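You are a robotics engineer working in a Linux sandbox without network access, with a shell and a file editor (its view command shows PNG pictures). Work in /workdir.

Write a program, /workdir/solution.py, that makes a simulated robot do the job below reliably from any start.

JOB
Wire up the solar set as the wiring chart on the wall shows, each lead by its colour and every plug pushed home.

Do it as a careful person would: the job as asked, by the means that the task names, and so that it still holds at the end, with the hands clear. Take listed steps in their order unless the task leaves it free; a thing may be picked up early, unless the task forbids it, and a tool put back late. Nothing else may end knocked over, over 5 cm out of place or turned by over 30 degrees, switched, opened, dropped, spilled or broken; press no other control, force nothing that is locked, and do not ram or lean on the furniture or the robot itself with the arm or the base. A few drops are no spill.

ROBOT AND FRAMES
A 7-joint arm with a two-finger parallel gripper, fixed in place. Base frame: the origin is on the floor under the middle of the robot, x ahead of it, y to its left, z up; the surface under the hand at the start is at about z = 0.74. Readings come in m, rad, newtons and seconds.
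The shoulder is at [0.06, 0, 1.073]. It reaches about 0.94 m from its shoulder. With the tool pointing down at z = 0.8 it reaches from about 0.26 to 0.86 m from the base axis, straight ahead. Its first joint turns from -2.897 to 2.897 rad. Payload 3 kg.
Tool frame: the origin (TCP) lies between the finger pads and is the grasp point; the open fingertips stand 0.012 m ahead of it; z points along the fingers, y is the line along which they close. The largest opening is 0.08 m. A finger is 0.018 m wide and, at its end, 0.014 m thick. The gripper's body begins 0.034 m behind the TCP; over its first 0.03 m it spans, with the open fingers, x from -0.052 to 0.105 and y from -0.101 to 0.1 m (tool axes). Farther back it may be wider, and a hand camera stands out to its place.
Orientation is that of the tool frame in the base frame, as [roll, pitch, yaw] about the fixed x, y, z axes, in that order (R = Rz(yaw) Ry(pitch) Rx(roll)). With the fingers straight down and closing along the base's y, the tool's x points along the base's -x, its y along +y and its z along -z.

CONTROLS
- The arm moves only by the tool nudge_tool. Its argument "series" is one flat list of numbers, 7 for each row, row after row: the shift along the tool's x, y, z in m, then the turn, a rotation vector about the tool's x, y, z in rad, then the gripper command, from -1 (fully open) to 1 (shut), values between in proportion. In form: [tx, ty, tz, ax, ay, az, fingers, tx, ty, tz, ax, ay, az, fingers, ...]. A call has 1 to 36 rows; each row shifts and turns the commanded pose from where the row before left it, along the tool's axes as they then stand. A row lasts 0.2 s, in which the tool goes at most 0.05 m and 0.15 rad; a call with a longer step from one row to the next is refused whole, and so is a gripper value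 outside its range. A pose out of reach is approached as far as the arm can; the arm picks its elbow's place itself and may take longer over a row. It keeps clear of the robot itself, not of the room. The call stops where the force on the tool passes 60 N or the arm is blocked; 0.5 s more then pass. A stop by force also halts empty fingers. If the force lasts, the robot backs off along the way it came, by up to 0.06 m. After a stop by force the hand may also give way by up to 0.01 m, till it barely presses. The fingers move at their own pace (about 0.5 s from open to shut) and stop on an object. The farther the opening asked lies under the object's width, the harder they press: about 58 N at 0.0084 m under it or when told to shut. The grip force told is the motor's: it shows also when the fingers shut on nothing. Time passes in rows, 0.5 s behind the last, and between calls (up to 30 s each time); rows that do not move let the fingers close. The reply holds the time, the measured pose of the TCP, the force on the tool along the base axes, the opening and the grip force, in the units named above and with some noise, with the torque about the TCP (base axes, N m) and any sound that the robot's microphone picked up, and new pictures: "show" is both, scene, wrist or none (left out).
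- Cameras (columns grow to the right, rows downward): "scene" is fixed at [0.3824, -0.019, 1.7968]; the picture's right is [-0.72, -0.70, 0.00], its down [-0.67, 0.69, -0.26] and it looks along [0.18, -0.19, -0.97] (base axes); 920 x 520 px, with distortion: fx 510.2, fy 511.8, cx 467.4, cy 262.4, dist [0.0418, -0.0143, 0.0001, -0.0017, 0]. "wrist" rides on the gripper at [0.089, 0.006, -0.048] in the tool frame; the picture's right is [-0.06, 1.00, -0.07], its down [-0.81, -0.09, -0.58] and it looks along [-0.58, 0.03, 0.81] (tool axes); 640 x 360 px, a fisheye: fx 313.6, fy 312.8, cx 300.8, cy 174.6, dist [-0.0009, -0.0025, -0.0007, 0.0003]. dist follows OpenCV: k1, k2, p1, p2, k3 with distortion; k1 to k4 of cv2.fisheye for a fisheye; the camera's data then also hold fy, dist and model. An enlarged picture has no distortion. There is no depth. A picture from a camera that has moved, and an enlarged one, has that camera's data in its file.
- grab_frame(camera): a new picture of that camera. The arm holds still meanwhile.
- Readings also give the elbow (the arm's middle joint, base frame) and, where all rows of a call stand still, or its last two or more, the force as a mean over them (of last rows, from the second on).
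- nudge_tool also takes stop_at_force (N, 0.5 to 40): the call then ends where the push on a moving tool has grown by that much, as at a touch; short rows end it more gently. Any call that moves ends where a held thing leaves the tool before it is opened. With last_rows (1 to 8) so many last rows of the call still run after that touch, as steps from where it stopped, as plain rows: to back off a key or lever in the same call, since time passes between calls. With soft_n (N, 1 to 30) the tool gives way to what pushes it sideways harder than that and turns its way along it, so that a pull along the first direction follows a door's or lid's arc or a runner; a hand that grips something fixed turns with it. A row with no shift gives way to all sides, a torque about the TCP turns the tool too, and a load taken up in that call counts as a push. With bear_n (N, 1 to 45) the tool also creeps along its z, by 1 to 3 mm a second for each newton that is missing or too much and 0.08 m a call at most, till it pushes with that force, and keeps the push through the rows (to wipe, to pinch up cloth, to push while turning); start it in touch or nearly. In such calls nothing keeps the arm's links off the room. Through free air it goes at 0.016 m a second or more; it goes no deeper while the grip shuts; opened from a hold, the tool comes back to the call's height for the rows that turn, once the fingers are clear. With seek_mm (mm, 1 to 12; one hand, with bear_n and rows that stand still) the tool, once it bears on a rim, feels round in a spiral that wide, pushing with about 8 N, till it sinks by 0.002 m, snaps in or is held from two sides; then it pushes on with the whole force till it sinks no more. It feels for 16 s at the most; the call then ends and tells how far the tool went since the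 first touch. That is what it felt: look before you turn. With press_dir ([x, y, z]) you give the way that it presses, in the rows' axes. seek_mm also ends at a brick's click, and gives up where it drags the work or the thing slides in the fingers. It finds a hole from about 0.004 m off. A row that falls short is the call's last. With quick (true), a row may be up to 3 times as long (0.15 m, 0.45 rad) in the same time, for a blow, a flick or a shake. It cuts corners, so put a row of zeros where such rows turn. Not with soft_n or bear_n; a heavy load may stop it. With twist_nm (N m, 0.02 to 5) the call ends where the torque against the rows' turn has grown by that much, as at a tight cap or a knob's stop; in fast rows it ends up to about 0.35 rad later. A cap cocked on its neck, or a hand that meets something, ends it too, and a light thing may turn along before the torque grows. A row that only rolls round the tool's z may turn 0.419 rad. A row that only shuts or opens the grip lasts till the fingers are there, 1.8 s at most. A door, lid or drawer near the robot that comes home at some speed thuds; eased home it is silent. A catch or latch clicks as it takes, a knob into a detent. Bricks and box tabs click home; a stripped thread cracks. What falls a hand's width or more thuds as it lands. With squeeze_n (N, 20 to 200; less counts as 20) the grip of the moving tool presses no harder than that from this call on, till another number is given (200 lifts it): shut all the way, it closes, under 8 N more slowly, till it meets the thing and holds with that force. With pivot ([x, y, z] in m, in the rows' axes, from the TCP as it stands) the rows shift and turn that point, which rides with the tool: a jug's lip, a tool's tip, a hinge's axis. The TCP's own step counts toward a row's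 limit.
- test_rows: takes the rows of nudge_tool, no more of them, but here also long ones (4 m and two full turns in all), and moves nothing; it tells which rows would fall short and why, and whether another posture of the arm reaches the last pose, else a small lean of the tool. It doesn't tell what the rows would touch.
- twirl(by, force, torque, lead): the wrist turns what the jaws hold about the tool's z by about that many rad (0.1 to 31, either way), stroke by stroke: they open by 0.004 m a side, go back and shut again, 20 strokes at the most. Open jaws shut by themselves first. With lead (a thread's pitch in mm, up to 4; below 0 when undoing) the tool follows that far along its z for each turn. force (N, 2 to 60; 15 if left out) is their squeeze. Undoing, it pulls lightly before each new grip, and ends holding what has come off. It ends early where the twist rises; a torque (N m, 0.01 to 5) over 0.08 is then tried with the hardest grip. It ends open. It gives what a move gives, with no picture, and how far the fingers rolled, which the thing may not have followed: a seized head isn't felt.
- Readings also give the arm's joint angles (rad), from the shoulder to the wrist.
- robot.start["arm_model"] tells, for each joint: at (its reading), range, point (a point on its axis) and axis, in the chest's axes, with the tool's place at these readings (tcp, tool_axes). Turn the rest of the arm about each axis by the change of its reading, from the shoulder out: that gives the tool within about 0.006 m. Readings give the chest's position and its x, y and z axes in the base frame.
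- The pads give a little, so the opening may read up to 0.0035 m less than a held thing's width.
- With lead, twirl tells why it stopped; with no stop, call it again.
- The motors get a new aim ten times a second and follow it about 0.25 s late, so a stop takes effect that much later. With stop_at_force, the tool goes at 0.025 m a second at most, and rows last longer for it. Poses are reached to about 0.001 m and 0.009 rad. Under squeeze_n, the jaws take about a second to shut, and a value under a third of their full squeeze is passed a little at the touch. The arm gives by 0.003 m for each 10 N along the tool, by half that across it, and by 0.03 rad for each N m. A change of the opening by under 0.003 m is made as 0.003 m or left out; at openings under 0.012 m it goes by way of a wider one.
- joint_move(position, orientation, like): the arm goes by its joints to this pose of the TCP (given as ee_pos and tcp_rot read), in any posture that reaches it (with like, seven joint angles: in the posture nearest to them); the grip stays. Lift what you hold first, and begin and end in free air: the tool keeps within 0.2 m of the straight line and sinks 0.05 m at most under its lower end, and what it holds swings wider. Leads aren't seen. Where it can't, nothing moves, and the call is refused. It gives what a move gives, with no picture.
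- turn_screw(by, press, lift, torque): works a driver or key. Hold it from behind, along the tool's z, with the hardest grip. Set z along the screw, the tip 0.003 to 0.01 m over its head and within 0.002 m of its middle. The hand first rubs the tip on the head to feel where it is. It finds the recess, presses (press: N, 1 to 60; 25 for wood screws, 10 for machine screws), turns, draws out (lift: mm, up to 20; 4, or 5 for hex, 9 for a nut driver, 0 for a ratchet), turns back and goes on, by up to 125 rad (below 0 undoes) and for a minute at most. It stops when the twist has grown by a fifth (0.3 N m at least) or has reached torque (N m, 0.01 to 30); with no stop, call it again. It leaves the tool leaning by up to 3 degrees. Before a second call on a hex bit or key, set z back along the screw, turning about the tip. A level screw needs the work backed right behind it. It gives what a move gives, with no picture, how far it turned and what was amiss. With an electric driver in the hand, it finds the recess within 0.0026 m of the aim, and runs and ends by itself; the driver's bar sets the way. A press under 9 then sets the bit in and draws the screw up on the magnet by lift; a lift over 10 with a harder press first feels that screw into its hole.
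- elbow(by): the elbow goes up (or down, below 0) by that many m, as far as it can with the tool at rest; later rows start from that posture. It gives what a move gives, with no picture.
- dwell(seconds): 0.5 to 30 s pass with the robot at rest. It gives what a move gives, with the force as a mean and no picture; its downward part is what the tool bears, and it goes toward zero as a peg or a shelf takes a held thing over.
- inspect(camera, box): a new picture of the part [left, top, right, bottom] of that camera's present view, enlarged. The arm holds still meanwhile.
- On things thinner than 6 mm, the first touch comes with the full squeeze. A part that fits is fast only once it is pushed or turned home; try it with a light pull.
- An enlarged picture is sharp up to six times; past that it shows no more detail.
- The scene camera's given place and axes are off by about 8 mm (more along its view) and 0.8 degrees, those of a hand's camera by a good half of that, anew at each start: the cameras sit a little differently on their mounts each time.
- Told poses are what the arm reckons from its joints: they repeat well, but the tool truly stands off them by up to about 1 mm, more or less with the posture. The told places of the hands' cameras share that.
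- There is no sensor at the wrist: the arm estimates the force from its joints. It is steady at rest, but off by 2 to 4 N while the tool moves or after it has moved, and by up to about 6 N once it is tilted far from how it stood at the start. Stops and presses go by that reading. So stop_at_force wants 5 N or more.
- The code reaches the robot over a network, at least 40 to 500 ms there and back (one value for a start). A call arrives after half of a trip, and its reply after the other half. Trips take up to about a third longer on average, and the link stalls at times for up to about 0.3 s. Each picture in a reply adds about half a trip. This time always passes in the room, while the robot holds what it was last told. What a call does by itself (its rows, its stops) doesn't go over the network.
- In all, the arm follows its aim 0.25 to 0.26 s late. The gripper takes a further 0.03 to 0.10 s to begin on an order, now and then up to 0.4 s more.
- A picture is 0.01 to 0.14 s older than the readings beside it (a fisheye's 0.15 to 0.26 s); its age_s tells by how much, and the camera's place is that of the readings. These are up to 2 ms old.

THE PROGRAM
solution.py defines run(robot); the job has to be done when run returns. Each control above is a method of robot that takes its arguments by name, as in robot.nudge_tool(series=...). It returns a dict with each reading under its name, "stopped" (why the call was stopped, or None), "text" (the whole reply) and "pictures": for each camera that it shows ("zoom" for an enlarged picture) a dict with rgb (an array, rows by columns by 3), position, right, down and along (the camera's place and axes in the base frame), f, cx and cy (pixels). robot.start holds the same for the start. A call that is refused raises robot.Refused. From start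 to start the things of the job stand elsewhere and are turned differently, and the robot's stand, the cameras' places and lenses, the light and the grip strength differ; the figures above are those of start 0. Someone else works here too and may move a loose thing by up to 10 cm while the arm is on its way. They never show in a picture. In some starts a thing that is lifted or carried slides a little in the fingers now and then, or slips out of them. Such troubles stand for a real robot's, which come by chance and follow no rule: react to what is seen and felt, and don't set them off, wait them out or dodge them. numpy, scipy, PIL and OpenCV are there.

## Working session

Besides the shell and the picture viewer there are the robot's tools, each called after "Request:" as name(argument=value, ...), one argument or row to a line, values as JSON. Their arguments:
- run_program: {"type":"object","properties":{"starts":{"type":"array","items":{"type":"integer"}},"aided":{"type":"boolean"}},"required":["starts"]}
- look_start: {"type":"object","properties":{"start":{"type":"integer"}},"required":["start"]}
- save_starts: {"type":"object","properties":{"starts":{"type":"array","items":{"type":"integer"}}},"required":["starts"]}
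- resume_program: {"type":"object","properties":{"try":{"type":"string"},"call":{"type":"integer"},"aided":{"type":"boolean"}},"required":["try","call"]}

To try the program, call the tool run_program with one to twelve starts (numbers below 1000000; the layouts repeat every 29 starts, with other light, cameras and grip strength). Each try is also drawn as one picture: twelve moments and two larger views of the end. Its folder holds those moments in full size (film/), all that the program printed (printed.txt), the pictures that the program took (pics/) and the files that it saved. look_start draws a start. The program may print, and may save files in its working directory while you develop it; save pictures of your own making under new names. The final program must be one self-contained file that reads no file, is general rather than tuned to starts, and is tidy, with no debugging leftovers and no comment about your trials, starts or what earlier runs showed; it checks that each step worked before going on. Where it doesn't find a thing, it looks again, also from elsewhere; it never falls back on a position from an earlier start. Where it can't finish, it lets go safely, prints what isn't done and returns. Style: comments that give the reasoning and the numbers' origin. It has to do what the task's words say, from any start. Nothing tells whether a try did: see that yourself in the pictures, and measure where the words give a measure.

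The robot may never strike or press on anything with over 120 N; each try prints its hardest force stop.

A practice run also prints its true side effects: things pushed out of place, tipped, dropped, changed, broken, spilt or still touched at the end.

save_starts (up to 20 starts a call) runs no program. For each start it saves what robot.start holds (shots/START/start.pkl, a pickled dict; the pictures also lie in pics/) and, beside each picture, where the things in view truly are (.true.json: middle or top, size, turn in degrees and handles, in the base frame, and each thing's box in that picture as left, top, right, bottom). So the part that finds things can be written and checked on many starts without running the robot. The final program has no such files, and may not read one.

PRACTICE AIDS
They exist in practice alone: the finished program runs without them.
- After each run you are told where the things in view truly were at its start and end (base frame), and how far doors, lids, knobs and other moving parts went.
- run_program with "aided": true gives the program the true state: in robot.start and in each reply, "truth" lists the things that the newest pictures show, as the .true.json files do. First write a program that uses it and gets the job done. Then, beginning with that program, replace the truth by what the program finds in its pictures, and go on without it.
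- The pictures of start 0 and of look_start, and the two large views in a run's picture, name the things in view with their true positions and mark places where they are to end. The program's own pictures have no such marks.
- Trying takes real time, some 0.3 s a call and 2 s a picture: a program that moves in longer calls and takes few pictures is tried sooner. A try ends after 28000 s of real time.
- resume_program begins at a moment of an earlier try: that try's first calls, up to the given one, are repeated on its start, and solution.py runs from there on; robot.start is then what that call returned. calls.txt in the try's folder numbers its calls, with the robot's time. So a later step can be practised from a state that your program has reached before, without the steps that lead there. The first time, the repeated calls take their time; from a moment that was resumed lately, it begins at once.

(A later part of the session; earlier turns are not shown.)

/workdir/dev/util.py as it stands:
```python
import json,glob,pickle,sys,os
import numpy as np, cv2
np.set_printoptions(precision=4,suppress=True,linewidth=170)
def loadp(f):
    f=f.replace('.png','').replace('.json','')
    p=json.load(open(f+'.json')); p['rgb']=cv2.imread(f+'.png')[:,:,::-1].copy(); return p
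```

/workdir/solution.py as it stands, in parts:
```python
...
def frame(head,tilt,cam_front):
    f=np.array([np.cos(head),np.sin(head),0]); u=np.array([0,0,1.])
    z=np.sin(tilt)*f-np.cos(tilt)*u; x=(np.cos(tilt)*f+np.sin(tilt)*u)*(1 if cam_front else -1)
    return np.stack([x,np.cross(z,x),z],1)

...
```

Request:
run_program(
  starts=[0],
  aided=true,
)

```text
start 0: the program ran to its end; ended at 107 s after 89 calls; force stops 0; side effects: none; picture: runs/007_start0/film.png
truly, at the start (base frame, m): yellow lead middle [0.425, 0.013, 0.742]; yellow plug middle [0.476, 0.2, 0.746], turned -97.0 degrees; yellow plug middle [0.582, -0.084, 0.746], turned -52.0 degrees; red lead middle [0.482, -0.335, 0.742]; red plug middle [0.512, -0.544, 0.746], turned -129.0 degrees; red plug middle [0.668, -0.255, 0.746], turned -113.0 degrees; white lead middle [0.545, -0.457, 0.742]; white plug middle [0.579, -0.343, 0.746], turned -74.0 degrees; white plug middle [0.637, -0.484, 0.746], turned -18.0 degrees; green lead middle [0.468, 0.002, 0.742]; green plug middle [0.534, -0.015, 0.746], turned -20.0 degrees; green plug middle [0.529, 0.12, 0.746], turned -42.0 degrees
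truly, at the end (base frame, m): yellow lead middle [0.486, 0.02, 0.753]; yellow plug middle [0.601, 0.176, 0.779], turned -84.0 degrees; yellow plug middle [0.631, -0.088, 0.779], turned -83.0 degrees; red lead middle [0.482, -0.335, 0.742]; red plug middle [0.512, -0.544, 0.746], turned -129.0 degrees; red plug middle [0.668, -0.255, 0.746], turned -113.0 degrees; white lead middle [0.545, -0.457, 0.742]; white plug middle [0.579, -0.343, 0.746], turned -74.0 degrees; white plug middle [0.637, -0.484, 0.746], turned -18.0 degrees; green lead middle [0.468, 0.002, 0.742]; green plug middle [0.536, -0.016, 0.746], turned -21.0 degrees; green plug middle [0.529, 0.12, 0.746], turned -42.0 degrees
op_z': [0.772, 0.785]} [-1.48, 1.189, 1.108, 2.232, -1.941, 0.614, 0.836]
0 [-12.3   0.6   0.4] [0.5 0.4 0.1] [-0.03  0.23 -0.07] 0.0116 None []
1 [-11.6  -0.2   0.2] [ 0.2 -0.1  0.9] [ 0.01  0.24 -0.11] 0.0112 None []
2 [-10.2  -0.3   0.1] [ 1.8  0.6 -0. ] [-0.1   0.38 -0.16] 0.0112 None []
3 [-9.3  0.7  0.3] [ 1.6  0.9 -0.4] [-0.08  0.34 -0.19] 0.0112 None []
4 [-8.2  0.8  0.4] [ 0.7  1.5 -0.8] [ 0.02  0.22 -0.04] 0.0112 None []
5 [-7.9  0.8  0.5] [ 0.2  2.8 -1. ] [ 0.01  0.24 -0.03] 0.0112 None []
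6 [-6.8  0.8  0.2] [-0.5  1.4 -0.8] [0.01 0.2  0.01] 0.0112 None []
7 [-5.7  0.8  0.5] [-2.   1.4 -0.5] [0.02 0.2  0.05] 0.0112 None []
8 [-4.8  0.8  0.6] [-2.2  2.7 -0. ] [0.03 0.26 0.03] 0.0112 None []
9 [-4.3  0.8  0.5] [-3.5  2.3  1. ] [-0.04  0.18 -0.01] 0.0112 None []
10 [-3.6  0.9  0.5] [-5.1  3.2 -0.2] [ 0.03  0.23 -0.01] 0.0112 None []
11 [-2.7  0.7  0.3] [-6.4  1.6  2.5] [ 0.09  0.17 -0.02] 0.0112 None []
12 [-2.2  0.7  0.3] [-6.6  2.4  2.2] [0.12 0.15 0.03] 0.0112 None []
13 [-0.8  0.8  0.3] [-7.6  0.9  1.5] [ 0.12  0.12 -0.06] 0.0112 None ['heard: snap']
14 [0.4 0.8 0.2] [-7.7  2.   2. ] [ 0.04  0.1  -0.08] 0.0112 None []
15 [0.6 0.6 0.2] [-8.9  3.1  2.1] [ 0.03  0.11 -0.11] 0.0112 None []
16 [0.6 0.6 0.2] [-12.3   2.2   2.4] [ 0.01  0.08 -0.13] 0.0112 None []
17 [0.7 0.6 0.3] [-17.    3.2   2.6] [ 0.01  0.04 -0.08] 0.0112 None []
18 [0.7 0.6 0.3] [-22.    3.7   3. ] [ 0.03  0.05 -0.08] 0.0112 None []
19 [0.7 0.6 0.4] [-24.6   2.6   3.3] [ 0.05  0.   -0.06] 0.0112 None []
20 [0.9 0.6 0.5] [-26.5   4.    3.6] [ 0.03  0.05 -0.08] 0.0112 None []
21 [1.3 0.8 0.6] [-29.7   4.6   3.6] [ 0.    0.19 -0.06] 0.0116 None []
22 [1.8 0.8 0.6] [-32.4   3.7   2.6] [-0.13  0.06 -0.05] 0.0116 None []
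[2.  0.7 0.9] time_s: 101.3
ee_pos: [0.6209, -0.0889, 0.7887]
tcp_rot: [3.141, 0.473, -3.028]
contact_force: [-10.8, 0.8, 3.2]
mean force: [-11.56, 0.79, 2.62]
torque: [-0.05, 0.09, -0.09]
opening: 0.0116
grip_force: 58.2
joint angles: [-1.45, 1.215, 1.114, 2.189, -1.922, 0.625, 0.812]
elbow: [0.1709, -0.298, 1.1491]
joints allow a turn about the tool's z of: [1.396, -6.109]
chest position: [-0.0004, -0.0, 1.0729]
chest axes: [[1.0, 0.0, 0.0003], [0.0, 1.0, 0.0], [-0.0003, 0.0, 1.0]]
{'name': 'yellow plug', 'centre': [0.631, -0.088, 0.779], 'size': [0.013, 0.013, 0.048], 'yaw': -83.0, 'tilt': 90, 'foot_top_z': [0.772, 0.785]}
{'name': 'yellow plug', 'centre': [0.631, -0.088, 0.779], 'size': [0.013, 0.013, 0.048], 'yaw': -83.0, 'tilt': 90, 'foot_top_z': [0.772, 0.785]}
```

```bash
cd /workdir/runs; d=$(ls -d 0*_start0 | tail -1); grep -v "chest\|elbow\|^joint\|^time\|^tcp\|^ee" $d/printed.txt | cut -c1-160 | head -80; cd ../dev; python3 - <<EOF
from util import *
L=pickle.load(open('../runs/$d/log.pkl','rb'))
ims=[cv2.resize(e['pic']['rgb'][::-1,::-1,::-1],(360,360)) for e in L]
cv2.imwrite('../tmp/m2.jpg',np.vstack([np.hstack(ims[:5]),np.hstack(ims[5:])]))
EOF
```

```text
{'name': 'yellow plug', 'centre': [0.476, 0.2, 0.746], 'size': [0.013, 0.013, 0.048], 'yaw': -97.0, 'tilt': 90, 'foot_top_z': [0.739, 0.752]}
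[-0.761, 0.88, 1.073, 2.51, -2.079, 0.888, 2.073]
[ 0.     -0.0004 -0.0009] [0.8, -0.1, 0.4]
0.0116 58.2 [0.7, 0.0, 0.6]
0 [-0.862, 0.99, 1.065, 2.274, -2.009, 0.716, 1.536]
0 [-12.7  -0.1  -0.6] [ 0.2  0.6 -1. ] [-0.19  0.22 -0.14] 0.0116 None []
1 [-11.5   0.3  -0.5] [ 1.   0.8 -0.7] [-0.14  0.3  -0.07] 0.0116 None []
2 [-10.3   0.1  -0.6] [ 0.1 -0.4 -0.9] [ 0.03  0.26 -0.01] 0.0116 None []
3 [-9.3 -0.2 -0.2] [ 0.2  0.2 -1.2] [-0.06  0.22 -0.04] 0.0116 None []
4 [-8.  -0.2 -0.5] [ 0.2 -0.4 -1.9] [-0.03  0.12 -0.06] 0.0116 None []
5 [-8.  -0.2 -0.5] [-0.1 -0.5 -2. ] [-0.04  0.12 -0.06] 0.0116 None []
6 [-6.9  0.7 -0.9] [-0.6  1.9 -2.3] [-0.    0.15 -0.01] 0.0116 None []
7 [-5.7  0.8 -0.8] [-2.5  0.9 -1.6] [ 0.02  0.1  -0.03] 0.0116 None []
8 [-5.2  0.7 -0.7] [-3.2  1.4 -1.9] [ 0.02  0.11 -0.04] 0.0116 None []
9 [-4.8  0.8 -0.6] [-3.9  0.5 -2.2] [ 0.06  0.16 -0.09] 0.0116 None []
10 [-4.2  0.8 -0.7] [-4.6  0.9 -2.4] [ 0.1   0.24 -0.04] 0.0116 None []
11 [-3.3  0.6 -0.6] [-6.9  0.5 -2. ] [ 0.18  0.15 -0.08] 0.0116 None []
12 [-2.8  0.7 -0.6] [-8.3 -0.9 -1.8] [ 0.15  0.25 -0.11] 0.0116 None []
13 [-2.6  0.8 -0.5] [-10.4   0.1  -1.7] [ 0.15  0.23 -0.09] 0.0116 None []
14 [-1.5  0.8 -0.4] [-11.1  -0.7  -0.6] [ 0.13  0.28 -0.12] 0.0116 None []
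15 [-0.5  0.7 -0.7] [-11.   -0.1  -1.3] [ 0.08  0.24 -0.1 ] 0.0116 None []
16 [ 0.6  0.6 -0.5] [-11.2  -0.8  -1.2] [ 0.12  0.26 -0.08] 0.0116 None ['heard: snap']
17 [ 1.4  0.6 -0.6] [-10.4  -0.2  -1.1] [ 0.03  0.24 -0.04] 0.0116 None []
18 [ 2.1  0.5 -0.5] [-11.4  -0.8  -1.2] [ 0.11  0.23 -0.01] 0.0116 None []
19 [ 2.1  0.6 -0.6] [-15.4  -1.4  -0.8] [ 0.1   0.23 -0.02] 0.0116 None []
20 [ 2.1  0.6 -0.6] [-17.2  -1.6  -0.8] [ 0.1   0.23 -0.01] 0.0116 None []
21 [ 2.2  0.6 -0.7] [-21.1  -1.5  -0.9] [0.05 0.24 0.  ] 0.0116 None []
22 [ 2.4  0.5 -0.8] [-23.8  -2.9   0.2] [ 0.    0.27 -0.05] 0.0116 None []
23 [ 2.4  0.5 -0.8] [-25.1  -1.7   0.3] [ 0.    0.29 -0.02] 0.0116 None []
24 [ 2.7  0.8 -0.9] [-28.3  -2.1   0.6] [ 0.01  0.37 -0.05] 0.0116 None []
25 [ 3.9  0.8 -1.1] [-29.6  -2.4  -0. ] [0.03 0.3  0.  ] 0.0116 None []
26 [ 4.8  0.7 -0.9] [-29.9  -2.3   0.6] [ 0.07  0.39 -0.06] 0.0116 None []
27 [ 5.8  0.6 -1. ] [-30.3  -2.2   0.8] [ 0.08  0.37 -0.04] 0.0116 None []
28 [ 6.9  0.8 -1. ] [-30.4  -2.4   0.5] [0.1  0.3  0.05] 0.0116 None []
29 [ 7.9  0.6 -1.1] [-30.1  -2.7   0.4] [ 0.05  0.29 -0.12] 0.0116 None []
[ 8.1  0.6 -1.1] time_s: 52.6
contact_force: [-12.7, -1.6, 1.8]
mean force: [-12.9, -1.67, 1.71]
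torque: [0.04, 0.25, 0.0]
opening: 0.0116
grip_force: 58.2
0
0
{'name': 'yellow plug', 'centre': [0.582, -0.084, 0.746], 'size': [0.013, 0.013, 0.048], 'yaw': -52.0, 'tilt': 90, 'foot_top_z': [0.739, 0.752]}
[-1.543, 1.229, 1.033, 2.257, -1.604, 0.478, -0.042]
[-0.0004 -0.0002  0.0004] [0.9, 0.0, 0.5]
0.0116 57.9 [1.0, 0.2, 0.3]
{'name': 'yellow plug', 'centre': [0.617, -0.09, 0.779], 'size': [0.013, 0.013, 0.048], 'yaw': -84.0, 'tilt': 90, 'foot_top_z': [0.772, 0.785]} [-1.48, 1.189, 1
0 [-12.3   0.6   0.4] [0.5 0.4 0.1] [-0.03  0.23 -0.07] 0.0116 None []
1 [-11.6  -0.2   0.2] [ 0.2 -0.1  0.9] [ 0.01  0.24 -0.11] 0.0112 None []
2 [-10.2  -0.3   0.1] [ 1.8  0.6 -0. ] [-0.1   0.38 -0.16] 0.0112 None []
3 [-9.3  0.7  0.3] [ 1.6  0.9 -0.4] [-0.08  0.34 -0.19] 0.0112 None []
4 [-8.2  0.8  0.4] [ 0.7  1.5 -0.8] [ 0.02  0.22 -0.04] 0.0112 None []
5 [-7.9  0.8  0.5] [ 0.2  2.8 -1. ] [ 0.01  0.24 -0.03] 0.0112 None []
6 [-6.8  0.8  0.2] [-0.5  1.4 -0.8] [0.01 0.2  0.01] 0.0112 None []
7 [-5.7  0.8  0.5] [-2.   1.4 -0.5] [0.02 0.2  0.05] 0.0112 None []
8 [-4.8  0.8  0.6] [-2.2  2.7 -0. ] [0.03 0.26 0.03] 0.0112 None []
9 [-4.3  0.8  0.5] [-3.5  2.3  1. ] [-0.04  0.18 -0.01] 0.0112 None []
10 [-3.6  0.9  0.5] [-5.1  3.2 -0.2] [ 0.03  0.23 -0.01] 0.0112 None []
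11 [-2.7  0.7  0.3] [-6.4  1.6  2.5] [ 0.09  0.17 -0.02] 0.0112 None []
12 [-2.2  0.7  0.3] [-6.6  2.4  2.2] [0.12 0.15 0.03] 0.0112 None []
13 [-0.8  0.8  0.3] [-7.6  0.9  1.5] [ 0.12  0.12 -0.06] 0.0112 None ['heard: snap']
14 [0.4 0.8 0.2] [-7.7  2.   2. ] [ 0.04  0.1  -0.08] 0.0112 None []
15 [0.6 0.6 0.2] [-8.9  3.1  2.1] [ 0.03  0.11 -0.11] 0.0112 None []
16 [0.6 0.6 0.2] [-12.3   2.2   2.4] [ 0.01  0.08 -0.13] 0.0112 None []
17 [0.7 0.6 0.3] [-17.    3.2   2.6] [ 0.01  0.04 -0.08] 0.0112 None []
18 [0.7 0.6 0.3] [-22.    3.7   3. ] [ 0.03  0.05 -0.08] 0.0112 None []
19 [0.7 0.6 0.4] [-24.6   2.6   3.3] [ 0.05  0.   -0.06] 0.0112 None []
20 [0.9 0.6 0.5] [-26.5   4.    3.6] [ 0.03  0.05 -0.08] 0.0112 None []
21 [1.3 0.8 0.6] [-29.7   4.6   3.6] [ 0.    0.19 -0.06] 0.0116 None []
22 [1.8 0.8 0.6] [-32.4   3.7   2.6] [-0.13  0.06 -0.05] 0.0116 None []
[2.  0.7 0.9] time_s: 101.3
contact_force: [-10.8, 0.8, 3.2]
mean force: [-11.56, 0.79, 2.62]
torque: [-0.05, 0.09, -0.09]
opening: 0.0116
grip_force: 58.2
{'name': 'yellow plug', 'centre': [0.631, -0.088, 0.779], 'size': [0.013, 0.013, 0.048], 'yaw': -83.0, 'tilt': 90, 'foot_top_z': [0.772, 0.785]}
{'name': 'yellow plug', 'centre': [0.631, -0.088, 0.779], 'size': [0.013, 0.013, 0.048], 'yaw': -83.0, 'tilt': 90, 'foot_top_z': [0.772, 0.785]}
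```

View /workdir/tmp/m2.jpg

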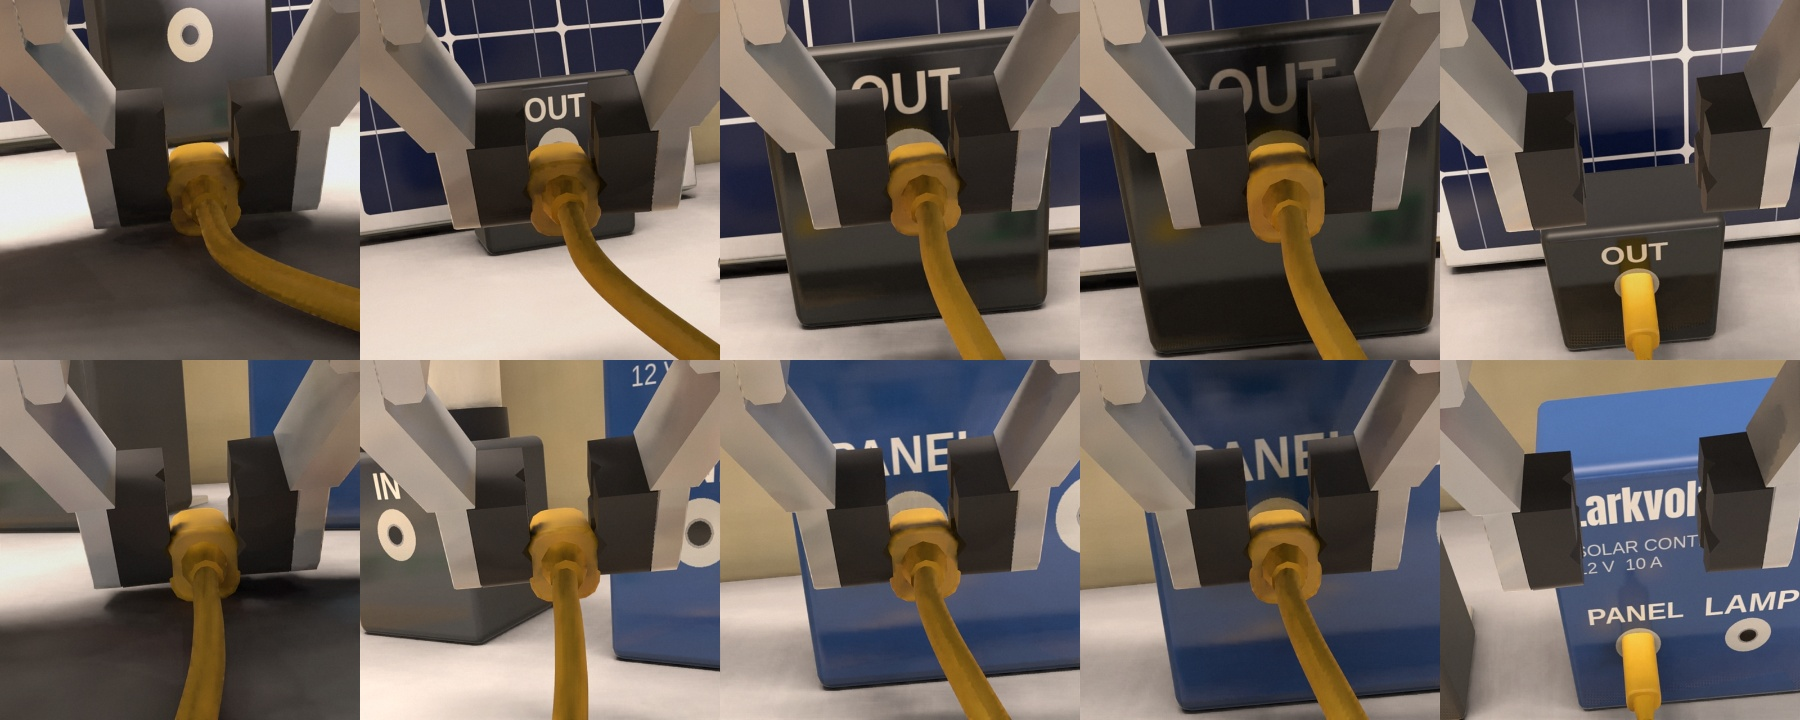

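View /workdir/runs/007_start0/film.png

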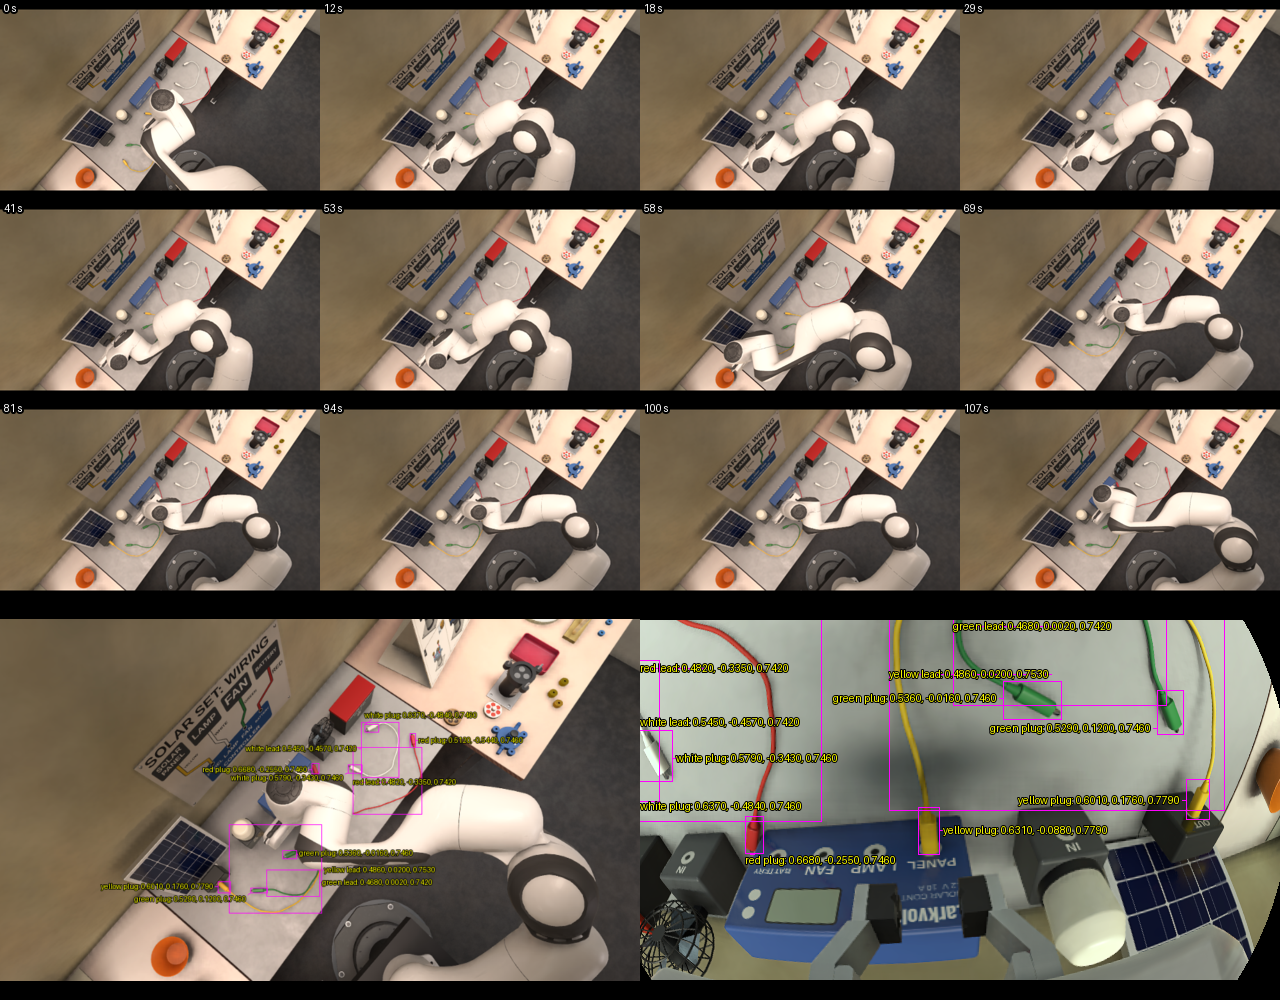

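```bash
mkdir -p /workdir/dev/src && cd /workdir/dev/src && cat > 10_base.py <<'EOF'
import itertools
from dataclasses import dataclass

import cv2
import numpy as np
from scipy import ndimage
from scipy.optimize import least_squares, linear_sum_assignment, minimize
from scipy.spatial import cKDTree
from scipy.spatial.transform import Rotation

AHEAD, LEFT, UP = np.eye(3)
DEG = np.pi / 180


# ---------------------------------------------------------------- geometry

def unit(v):
    return v / np.linalg.norm(v, axis=-1, keepdims=True)


def wrap(angle):
    return (angle + np.pi) % (2 * np.pi) - np.pi


def turn(vector):
    """The matrix of a rotation vector."""
    return cv2.Rodrigues(np.array(vector, float))[0]


def turn_vector(matrix):
    return Rotation.from_matrix(matrix).as_rotvec()


def level(heading):
    """The level unit vector of a heading."""
    return np.array([np.cos(heading), np.sin(heading), 0.0])


def attitude(heading, tilt, roll=0.0):
    """Tool axes with the camera at the rear: the fingers point down, swung by
    tilt towards the heading and then rolled about it."""
    return turn(heading * UP) @ turn(roll * AHEAD) @ turn(-tilt * LEFT) @ np.diag([-1.0, 1.0, -1.0])


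class View:
    """A picture, with its camera's lens, place and axes (right, down, along)."""

    def __init__(self, picture):
        self.rgb = np.asarray(picture["rgb"], np.float32)
        self.place = np.array(picture["position"], float)
        u, _, vt = np.linalg.svd(np.array([picture[k] for k in ("right", "down", "along")], float).T)
        self.axes = u @ vt
        self.focal = np.array([picture["f"], picture.get("fy", picture["f"])], float)
        self.centre = np.array([picture["cx"], picture["cy"]], float)
        self.dist = picture.get("dist")
        self.fisheye = picture.get("model") == "fisheye"

    def project(self, points):
        x, y, z = np.moveaxis((points - self.place) @ self.axes, -1, 0)
        if self.fisheye:
            radius = np.hypot(x, y) + 1e-12
            angle = np.arctan2(radius, z)
            gain = angle * np.polyval([*self.dist[::-1], 1], angle ** 2) / radius
            a, b = x * gain, y * gain
        else:
            z = np.maximum(z, 1e-3)
            a, b = x / z, y / z
            if self.dist is not None:
                k1, k2, p1, p2, k3 = self.dist
                r2 = np.minimum(a * a + b * b, 2.5)  # the polynomial folds back outside the picture
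                gain = np.polyval([k3, k2, k1, 1], r2)
                a, b = (a * gain + 2 * p1 * a * b + p2 * (r2 + 2 * a * a),
                        b * gain + 2 * p2 * a * b + p1 * (r2 + 2 * b * b))
        return np.stack([a, b], -1) * self.focal + self.centre

    def margin(self, points):
        """How many pixels inside the picture the points are."""
        pixels = self.project(points)
        return np.minimum(pixels, np.array(self.rgb.shape[1::-1]) - 1 - pixels).min(-1)

    def colours(self, grid):
        """The colours seen at a grid of points (rows by columns by 3)."""
        return cv2.remap(self.rgb, self.project(grid).astype(np.float32), None, cv2.INTER_LINEAR)


class Kinematics:
    """The arm's own model, in the base frame."""

    def __init__(self, start):
        model = start["arm_model"]
        chest, axes = np.array(start["chest position"]), np.array(start["chest axes"])
        self.rest = np.array(model["at"])
        self.low, self.high = np.array(model["range"]).T
        self.points = np.array(model["point"]) @ axes + chest
        self.joint_axes = unit(np.array(model["axis"]) @ axes)
        self.tcp = np.array(model["tcp"]) @ axes + chest
        self.tool = (np.array(model["tool_axes"]) @ axes).T

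    def forward(self, joints):
        rotation, shift = np.eye(3), np.zeros(3)
        points, axes = np.empty((7, 3)), np.empty((7, 3))
        for i, angle in enumerate(joints - self.rest):
            points[i], axes[i] = rotation @ self.points[i] + shift, rotation @ self.joint_axes[i]
            rotation = rotation @ turn(angle * self.joint_axes[i])
            shift = points[i] - rotation @ self.points[i]
        return rotation @ self.tcp + shift, rotation @ self.tool, points, axes

    def solve(self, place, axes, swing=0.0):
        """Joint angles for a pose, or None. The search sets out with the elbow
        up (swing 0), out to the right (1) or out to the left (-1)."""
        bearing = np.arctan2(*(place - self.points[0])[1::-1])
        twist = wrap(bearing - np.arctan2(-axes[0, 1], axes[1, 1]))
        joints = np.array([bearing - 0.7 * swing, 0.7, 0.7 * swing, 1.9, -0.9 * swing, 0.7, twist + 0.7 * swing])
        for _ in range(80):
            tcp, tool, points, joint_axes = self.forward(joints)
            error = np.r_[place - tcp, 0.3 * turn_vector(axes @ tool.T)]
            if np.linalg.norm(error) < 5e-4:
                return joints
            jacobian = np.r_[np.cross(joint_axes, tcp - points).T, 0.3 * joint_axes.T]
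            step = jacobian.T @ np.linalg.solve(jacobian @ jacobian.T + 5e-4 * np.eye(6), error)
            joints = np.clip(joints + step * min(1, 0.3 / abs(step).max()), self.low + 0.1, self.high - 0.1)
        return None
EOF
cat > 20_hand.py <<'EOF'


# ---------------------------------------------------------------- the robot

class Setback(Exception):
    """A step did not work out; the caller makes the hand safe and looks again."""


class Hand:
    """Moves and looks. All poses are in the bench frame, once that is set."""

    def __init__(self, robot):
        self.robot = robot
        self.kinematics = Kinematics(robot.start)
        self.origin, self.frame = np.zeros(3), np.eye(3)
        self.mount_error = np.zeros(6)  # shift and turn of the wrist camera, in tool axes
        self.gap = 0.08  # the opening asked of the fingers
        self.reading = robot.start
        self.heard = ""
        self.aim = self.place, self.axes
        self.lens = View(robot.start["pictures"]["wrist"])
        self.lens.place = (self.lens.place - self.place) @ self.axes
        self.lens.axes = self.axes.T @ self.lens.axes

    @property
    def place(self):
        return (np.array(self.reading["ee_pos"]) - self.origin) @ self.frame

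    @property
    def axes(self):
        return self.frame.T @ Rotation.from_euler("xyz", self.reading["tcp_rot"]).as_matrix()

    @property
    def force(self):
        return np.array(self.reading.get("mean force", self.reading["contact_force"])) @ self.frame

    @property
    def opening(self):
        return self.reading["opening"]

    def shift_frame(self, origin, heading):
        """Goes over to the frame that has this origin and heading in the present one."""
        spin = turn(heading * UP)
        self.origin, self.frame = self.origin + self.frame @ origin, self.frame @ spin
        self.aim = (self.aim[0] - origin) @ spin, spin.T @ self.aim[1]

    def posture(self, place, axes, swing=0.0):
        return self.kinematics.solve(self.origin + self.frame @ place, self.frame @ axes, swing)

    def reaches(self, place, axes):
        return any(self.posture(place, axes, swing) is not None for swing in (0, 1, -1))

    def rows(self, poses, speed):
        """Rows of 0.2 s that lead from the commanded pose straight through the poses."""
        place, axes = self.aim
        fingers = 1 - self.gap / 0.04
        rows = []
        for goal, goal_axes in poses:
            shift, spin = goal - place, turn_vector(axes.T @ goal_axes)
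            count = max(1, int(np.ceil(max(np.linalg.norm(shift) / (0.2 * speed), np.linalg.norm(spin) / 0.12))))
            for _ in range(count):
                rows.append([float(v) for v in (*(shift @ axes / count), *(spin / count), fingers)])
                axes = axes @ turn(spin / count)
            place = goal
        return rows

    def move(self, *poses, speed=0.2, **options):
        """Goes through the poses (place, axes). False if the arm stopped or fell short."""
        rows = self.rows(poses, speed)
        for first in range(0, len(rows), 36):
            self.reading = self.robot.nudge_tool(series=sum(rows[first:first + 36], []), **options)
            self.heard += str(self.reading.get("heard", ""))
            if self.reading["stopped"] or "out of reach" in self.reading["text"]:
                trace("move:", self.reading["stopped"], [x for x in self.reading["text"].split("\n") if "reach" in x], self.reading["joint angles"])  #DEV
                self.aim = self.place, self.axes
                return False
        self.aim = poses[-1]
        return True

    def go(self, *poses, **options):
        """A move that has to arrive."""
        if not self.move(*poses, **options):
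            raise Setback(self.reading["stopped"] or "a pose is out of reach")

    def nudge(self, shift, **options):
        return self.move((self.aim[0] + shift, self.aim[1]), **options)

    def rest(self):
        """Stands still, which lets the arm settle and gives the force as a mean."""
        self.move(self.aim, self.aim)

    def set_gap(self, gap):
        self.gap = gap
        self.rest()

    def swing_to(self, place, axes, swing=0.0):
        """Goes by the joints into a fresh posture, which unwinds the wrist. Free air only."""
        like = self.posture(place, axes, swing)
        if like is None:
            return False
        try:
            self.reading = self.robot.joint_move(
                position=(self.origin + self.frame @ place).tolist(),
                orientation=Rotation.from_matrix(self.frame @ axes).as_euler("xyz").tolist(), like=like.tolist())
        except self.robot.Refused:
            trace("joint_move refused")  #DEV
            return False
        self.aim = self.place, self.axes
        return not self.reading["stopped"]

    def view(self, picture, on_wrist=True):
        view = View(picture)
        view.place, view.axes = (view.place - self.origin) @ self.frame, self.frame.T @ view.axes
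        if on_wrist:
            view.place = view.place + self.axes @ self.mount_error[:3]
            view.axes = turn(self.axes @ self.mount_error[3:]) @ view.axes
        return view

    def look(self, camera="wrist"):
        return self.view(self.robot.grab_frame(camera=camera)["pictures"][camera], camera == "wrist")

    def zoom(self, points):
        """An enlarged wrist picture that takes in the points, as far as the camera sees them."""
        size = np.array(self.lens.rgb.shape[1::-1])
        pixels = self.lens.project((points - self.place) @ self.axes - self.mount_error[:3])
        low = np.clip(pixels.min(0), 0, size - 40)
        high = np.clip(pixels.max(0), low + 40, size)
        reply = self.robot.inspect(camera="wrist", box=[int(v) for v in (*low, *high)])
        return self.view(reply["pictures"]["zoom"])
EOF
cat > 30_bench.py <<'EOF'


# ---------------------------------------------------------------- the bench

# The set at its nominal size, measured in calibrated wrist pictures. Its eight sockets stand in
# one line; from the left: panel, lamp, the controller's PANEL, LAMP, FAN and BATTERY, fan, battery.
SOCKET_PITCH = 0.044
SOCKET_Y = np.array([0.33, 0.175, *(SOCKET_PITCH * np.array([1.5, 0.5, -0.5, -1.5])), -0.175, -0.33])
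SOCKET_HEIGHT = 0.04
RING_RADIUS = 0.0091  # the white ring round each socket


def spot_bench(view, height):
    """Finds the controller's blue top with the battery's red top beside it in a scene picture.
    Gives a score (2 is a perfect match), the bench frame's origin and its heading."""
    step = 0.005
    x, y = np.meshgrid(np.arange(-1.1, 1.2, step), np.arange(-1.15, 1.15, step))
    tops = view.colours(np.dstack([x, y, np.full_like(x, height + 0.1)]))  # both are 0.1 m tall
    hue, saturation, value = cv2.split(cv2.cvtColor(tops / 255, cv2.COLOR_RGB2HSV))
    blue = np.float32((hue > 185) & (hue < 260) & (saturation > 0.3) & (value > 0.15))
    red = np.float32(((hue > 315) | (hue < 30)) & (saturation > 0.58) & (value > 0.2))
    dx, dy = np.meshgrid(*[np.arange(-26, 27) * step] * 2)
    best = -np.inf, None, None
    for heading in np.arange(-180, 180, 3) * DEG:
        ahead, left = level(heading), level(heading + np.pi / 2)
        deep, wide = dx * ahead[0] + dy * ahead[1], dx * left[0] + dy * left[1]

        def match(mask, width, depth):
            outside = np.maximum(abs(wide) - width / 2, abs(deep) - depth / 2)
            top = outside < 0
            border = (outside > 0.01) & (outside < 0.035) & (deep > -depth / 2)  # the front may show
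            return cv2.filter2D(mask, -1, np.float32(top / top.sum() - border / border.sum()))

        offset = SOCKET_Y[-1] * left / step
        score = match(blue, 0.18, 0.055) + ndimage.shift(match(red, 0.15, 0.065), -offset[1::-1], order=0)
        at = np.unravel_index(score.argmax(), score.shape)
        if score[at] > best[0]:
            best = score[at], np.array([x[at], y[at], height]) - 0.028 * ahead, heading
    return best


def find_rings(view):
    """Where the sight lines to the sockets' rings cross the plane x = 0. Drawn on that plane
    a ring is a true circle, however the camera stands."""
    step, half = 0.001, 13
    y, z = np.meshgrid(np.arange(-0.46, 0.46, step), np.arange(-0.03, 0.11, step))
    grid = np.dstack([0 * y, y, z])
    whiteness = view.colours(grid).min(2)
    distance = np.hypot(*np.meshgrid(*[np.arange(-half, half + 1) * step] * 2))
    radii = RING_RADIUS * np.array([0.78, 0.88, 1.0, 1.12, 1.25])
    scores = np.array([cv2.matchTemplate(
        whiteness, cv2.GaussianBlur(np.float32((distance > 0.38 * r) & (distance < r)), (0, 0), 0.7),
        cv2.TM_CCOEFF_NORMED) for r in radii])
    best = scores.max(0)
    angles = np.linspace(0, 2 * np.pi, 48, endpoint=False)
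    spokes = np.c_[0 * angles, np.cos(angles), np.sin(angles)]
    harmonics = np.c_[np.ones(48), spokes[:, 1:], np.cos(2 * angles), np.sin(2 * angles)]
    rings = []
    for i, j in np.argwhere((best > 0.65) & (best == ndimage.maximum_filter(best, 15))):
        centre, radius = grid[i + half, j + half], radii[scores[:, i, j].argmax()]
        for _ in range(3):
            along = np.linspace(0.7, 1.25, 45) * radius
            fall = -np.gradient(view.colours(centre + spokes[:, None] * along[:, None]).mean(2), axis=1)
            weight = np.maximum(fall - 0.5 * fall.max(1, keepdims=True), 0) + 1e-9
            rim = weight @ along / weight.sum(1)
            fit = np.linalg.lstsq(harmonics, rim, rcond=None)[0]
            radius, centre = fit[0], centre + [0, fit[1], fit[2]]
        # Letters and half-hidden rings are not this round; very slanting views are not exact.
        if np.std(harmonics @ fit - rim) < 0.0003 and unit(centre - view.place)[0] > 0.5:
            rings.append(centre)
    return np.array(rings).reshape(-1, 3)


def name_rings(view, rings):
    """Tells which socket each ring belongs to: {socket number: ring}. A rough bench frame shifts,
    stretches and tapers the row of rings, so the likeliest such change is searched for."""
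    if len(rings) < 4:
        return {}
    rings = rings[abs(rings[:, 2] - np.median(rings[:, 2])) < 0.025]
    aside = rings[:, 1] - view.place[1]
    changes = np.array(list(itertools.product(
        np.arange(-0.06, 0.061, 0.004), np.arange(-0.2, 0.21, 0.02), np.arange(-0.3, 0.31, 0.1))))
    moved = rings[:, 1] + changes @ np.array([aside ** 0, aside, aside ** 2])
    miss = abs(moved[:, :, None] - SOCKET_Y)
    cost = (np.minimum(miss.min(2) / 0.012, 1) ** 2).sum(1) + ((changes / [0.08, 0.4, 0.8]) ** 2).sum(1)
    named = {int(row.argmin()): ring for row, ring in zip(miss[cost.argmin()], rings) if row.min() < 0.012}
    return named if len(named) >= 4 else {}


def adjust(sightings):
    """Solves for the sockets' places and the camera's mounting error together.
    Gives both, and by how much each sight line misses its socket."""
    numbers, places, lines, tools = (np.array(column) for column in zip(*sightings))
    nominal = np.c_[0 * SOCKET_Y, SOCKET_Y, np.full(8, SOCKET_HEIGHT)].ravel()

    def misses(x):
        to_socket = x[6:].reshape(8, 3)[numbers] - places - tools @ x[:3]
        return np.cross(to_socket, Rotation.from_rotvec(tools @ x[3:6]).apply(lines))

    def residuals(x):
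        # Each term is scaled by its spread: a sight line, the mount's shift and turn, the rough frame.
        return np.r_[misses(x).ravel() / 0.0003, x[:3] / 0.008, x[3:6] / 0.008, (x[6:] - nominal) / 0.1]

    x = least_squares(residuals, np.r_[np.zeros(6), nominal], x_scale=0.001, loss="soft_l1").x
    return x[6:].reshape(8, 3), x[:6], np.linalg.norm(misses(x), axis=1)


def survey(hand):
    """Sights the sockets with the hand turned in many ways, which also calibrates its camera.
    Puts the bench frame on them, and gives their places and the set's size against the nominal."""
    # x, y, z, heading, tilt, roll; the hand stays 0.06 m short of the devices, twice the rough frame's error.
    stations = [(-0.18, 0, 0.18, 0, 5, 0), (-0.15, 0.1, 0.17, 30, 0, 0), (-0.13, 0.29, 0.14, 0, 5, 0),
                (-0.15, 0.22, 0.15, -30, 5, 0), (-0.15, 0.05, 0.17, 0, 0, 22), (-0.11, 0, 0.09, 0, 14, 0),
                (-0.15, -0.16, 0.15, 35, 10, 0), (-0.15, -0.12, 0.15, -35, 10, 0),
                (-0.15, -0.2, 0.15, 0, 15, -22), (-0.1, -0.28, 0.09, 0, 22, 0)]
    sightings = []
    for aside in (0, 0.03, -0.03):  # a second round from elsewhere if the fingers hid too much
        for x, y, z, *angles in stations:
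            if hand.move((np.array([x, y + aside, z]), attitude(*np.array(angles) * DEG)), speed=0.15):
                hand.rest()
                view = hand.look()
                keep("survey", view=view, axes=hand.axes)  #DEV
                sightings += [(number, view.place, unit(ring - view.place), hand.axes)
                              for number, ring in name_rings(view, find_rings(view)).items()]
        if len(sightings) < 24:
            continue
        sockets, mount_error, misses = adjust(sightings)
        seen = np.bincount([s[0] for s, miss in zip(sightings, misses) if miss < 0.001], minlength=8)
        trace("survey", seen, len(misses), np.sort(misses)[[len(misses) // 2, -1]] * 1000, mount_error * 1000)  #DEV
        if seen.min() >= 2:
            middle = sockets[2:6].mean(0)
            size = np.linalg.norm(sockets[2] - sockets[5]) / (3 * SOCKET_PITCH)
            origin = middle - size * SOCKET_HEIGHT * UP
            heading = -np.arctan(np.polyfit(sockets[:, 1], sockets[:, 0], 1)[0])
            hand.mount_error = mount_error
            hand.shift_frame(origin, heading)
            trace("frame change", origin, heading / DEG, "size", size)  #DEV
            return (sockets - origin) @ turn(heading * UP), size
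    raise Setback("the sockets were not found")
EOF
cat > 15_dev.py <<'EOF'
import pickle, copy, time  #DEV
np.set_printoptions(precision=4, suppress=True, linewidth=200)  #DEV
_kept = [0]  #DEV
def trace(*a): print(*a, flush=True)  #DEV
def _pack(v):  #DEV
    if isinstance(v, View):  #DEV
        d = dict(v.__dict__); d["rgb"] = cv2.imencode(".png", v.rgb.astype(np.uint8))[1]; return ("View", d)  #DEV
    if isinstance(v, list): return [_pack(x) for x in v]  #DEV
    if hasattr(v, "__dataclass_fields__"): return (type(v).__name__, dict(v.__dict__))  #DEV
    return v  #DEV
def keep(tag, **k):  #DEV
    _kept[0] += 1  #DEV
    pickle.dump({a: _pack(b) for a, b in k.items()}, open(f"k{_kept[0]:03d}_{tag}.pkl", "wb"))  #DEV
    return _kept[0]  #DEV
EOF
cd .. && cat > ex4.py <<'EOF'

def run(robot):
    hand=Hand(robot)
    s,o,h=spot_bench(hand.view(robot.start['pictures']['scene'],False),0.74); trace(s,o,h/DEG)
    hand.shift_frame(o,h)
    p=hand.place; trace('start',p)
    hand.move((np.array([p[0],p[1],max(p[2],0.4)]),hand.axes))
    OV=(np.array([-0.23,0,0.42]),attitude(0,-15*DEG))
    trace(hand.swing_to(*OV),hand.reading['joint angles'],hand.reading['time_s'])
    S,size=survey(hand); trace((S*1000).round(1).T, hand.origin)
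    hand.move(OV); hand.swing_to(*OV); hand.rest(); trace(hand.reading['joint angles'],hand.reading['time_s'])
    V=[hand.zoom(np.array([[x,y+dy,0] for x,dy in((-0.3,0),(0.05,0),(-0.12,0.17),(-0.12,-0.17))])) for y in (0.34,0,-0.34)]
    keep('over',views=V,raw=hand.look(),S=S,size=size,origin=hand.origin,frame=hand.frame)
    hand.move((np.array([-0.2,0,0.42]),attitude(0,30*DEG))); hand.rest(); trace(hand.reading['joint angles'])
    keep('chart',raw=hand.look(),view=hand.zoom(np.array([[0.19,y,z] for y in(-.25,.25) for z in (0.1,0.42)])),scene=hand.look('scene'))
    r=robot.test_rows(series=[0,0,0.05,0,0,0,-1,-0.8,0,0,0,0,0,-1]); trace({k:v for k,v in r.items() if k!='truth'})
    r=robot.test_rows(series=[0,0,0.05,0,0,0,-1]); trace({k:v for k,v in r.items() if k!='truth'})
    hand.gap=0.0
    for y in (-0.21,0.21):
        hand.move((np.array([-0.09,y,0.2]),attitude(0,0)),(np.array([-0.09,y,0.04]),attitude(0,0)))
        hand.move((np.array([-0.09,y,0.005]),attitude(0,0)),speed=0.01,stop_at_force=6); hand.rest(); trace('touch',hand.place,hand.force)
        hand.move((np.array([-0.09,y,0.2]),attitude(0,0)))
EOF
cat src/10_base.py src/15_dev.py src/20_hand.py src/30_bench.py ex4.py > ../solution.py
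```

```text
(no output)
```

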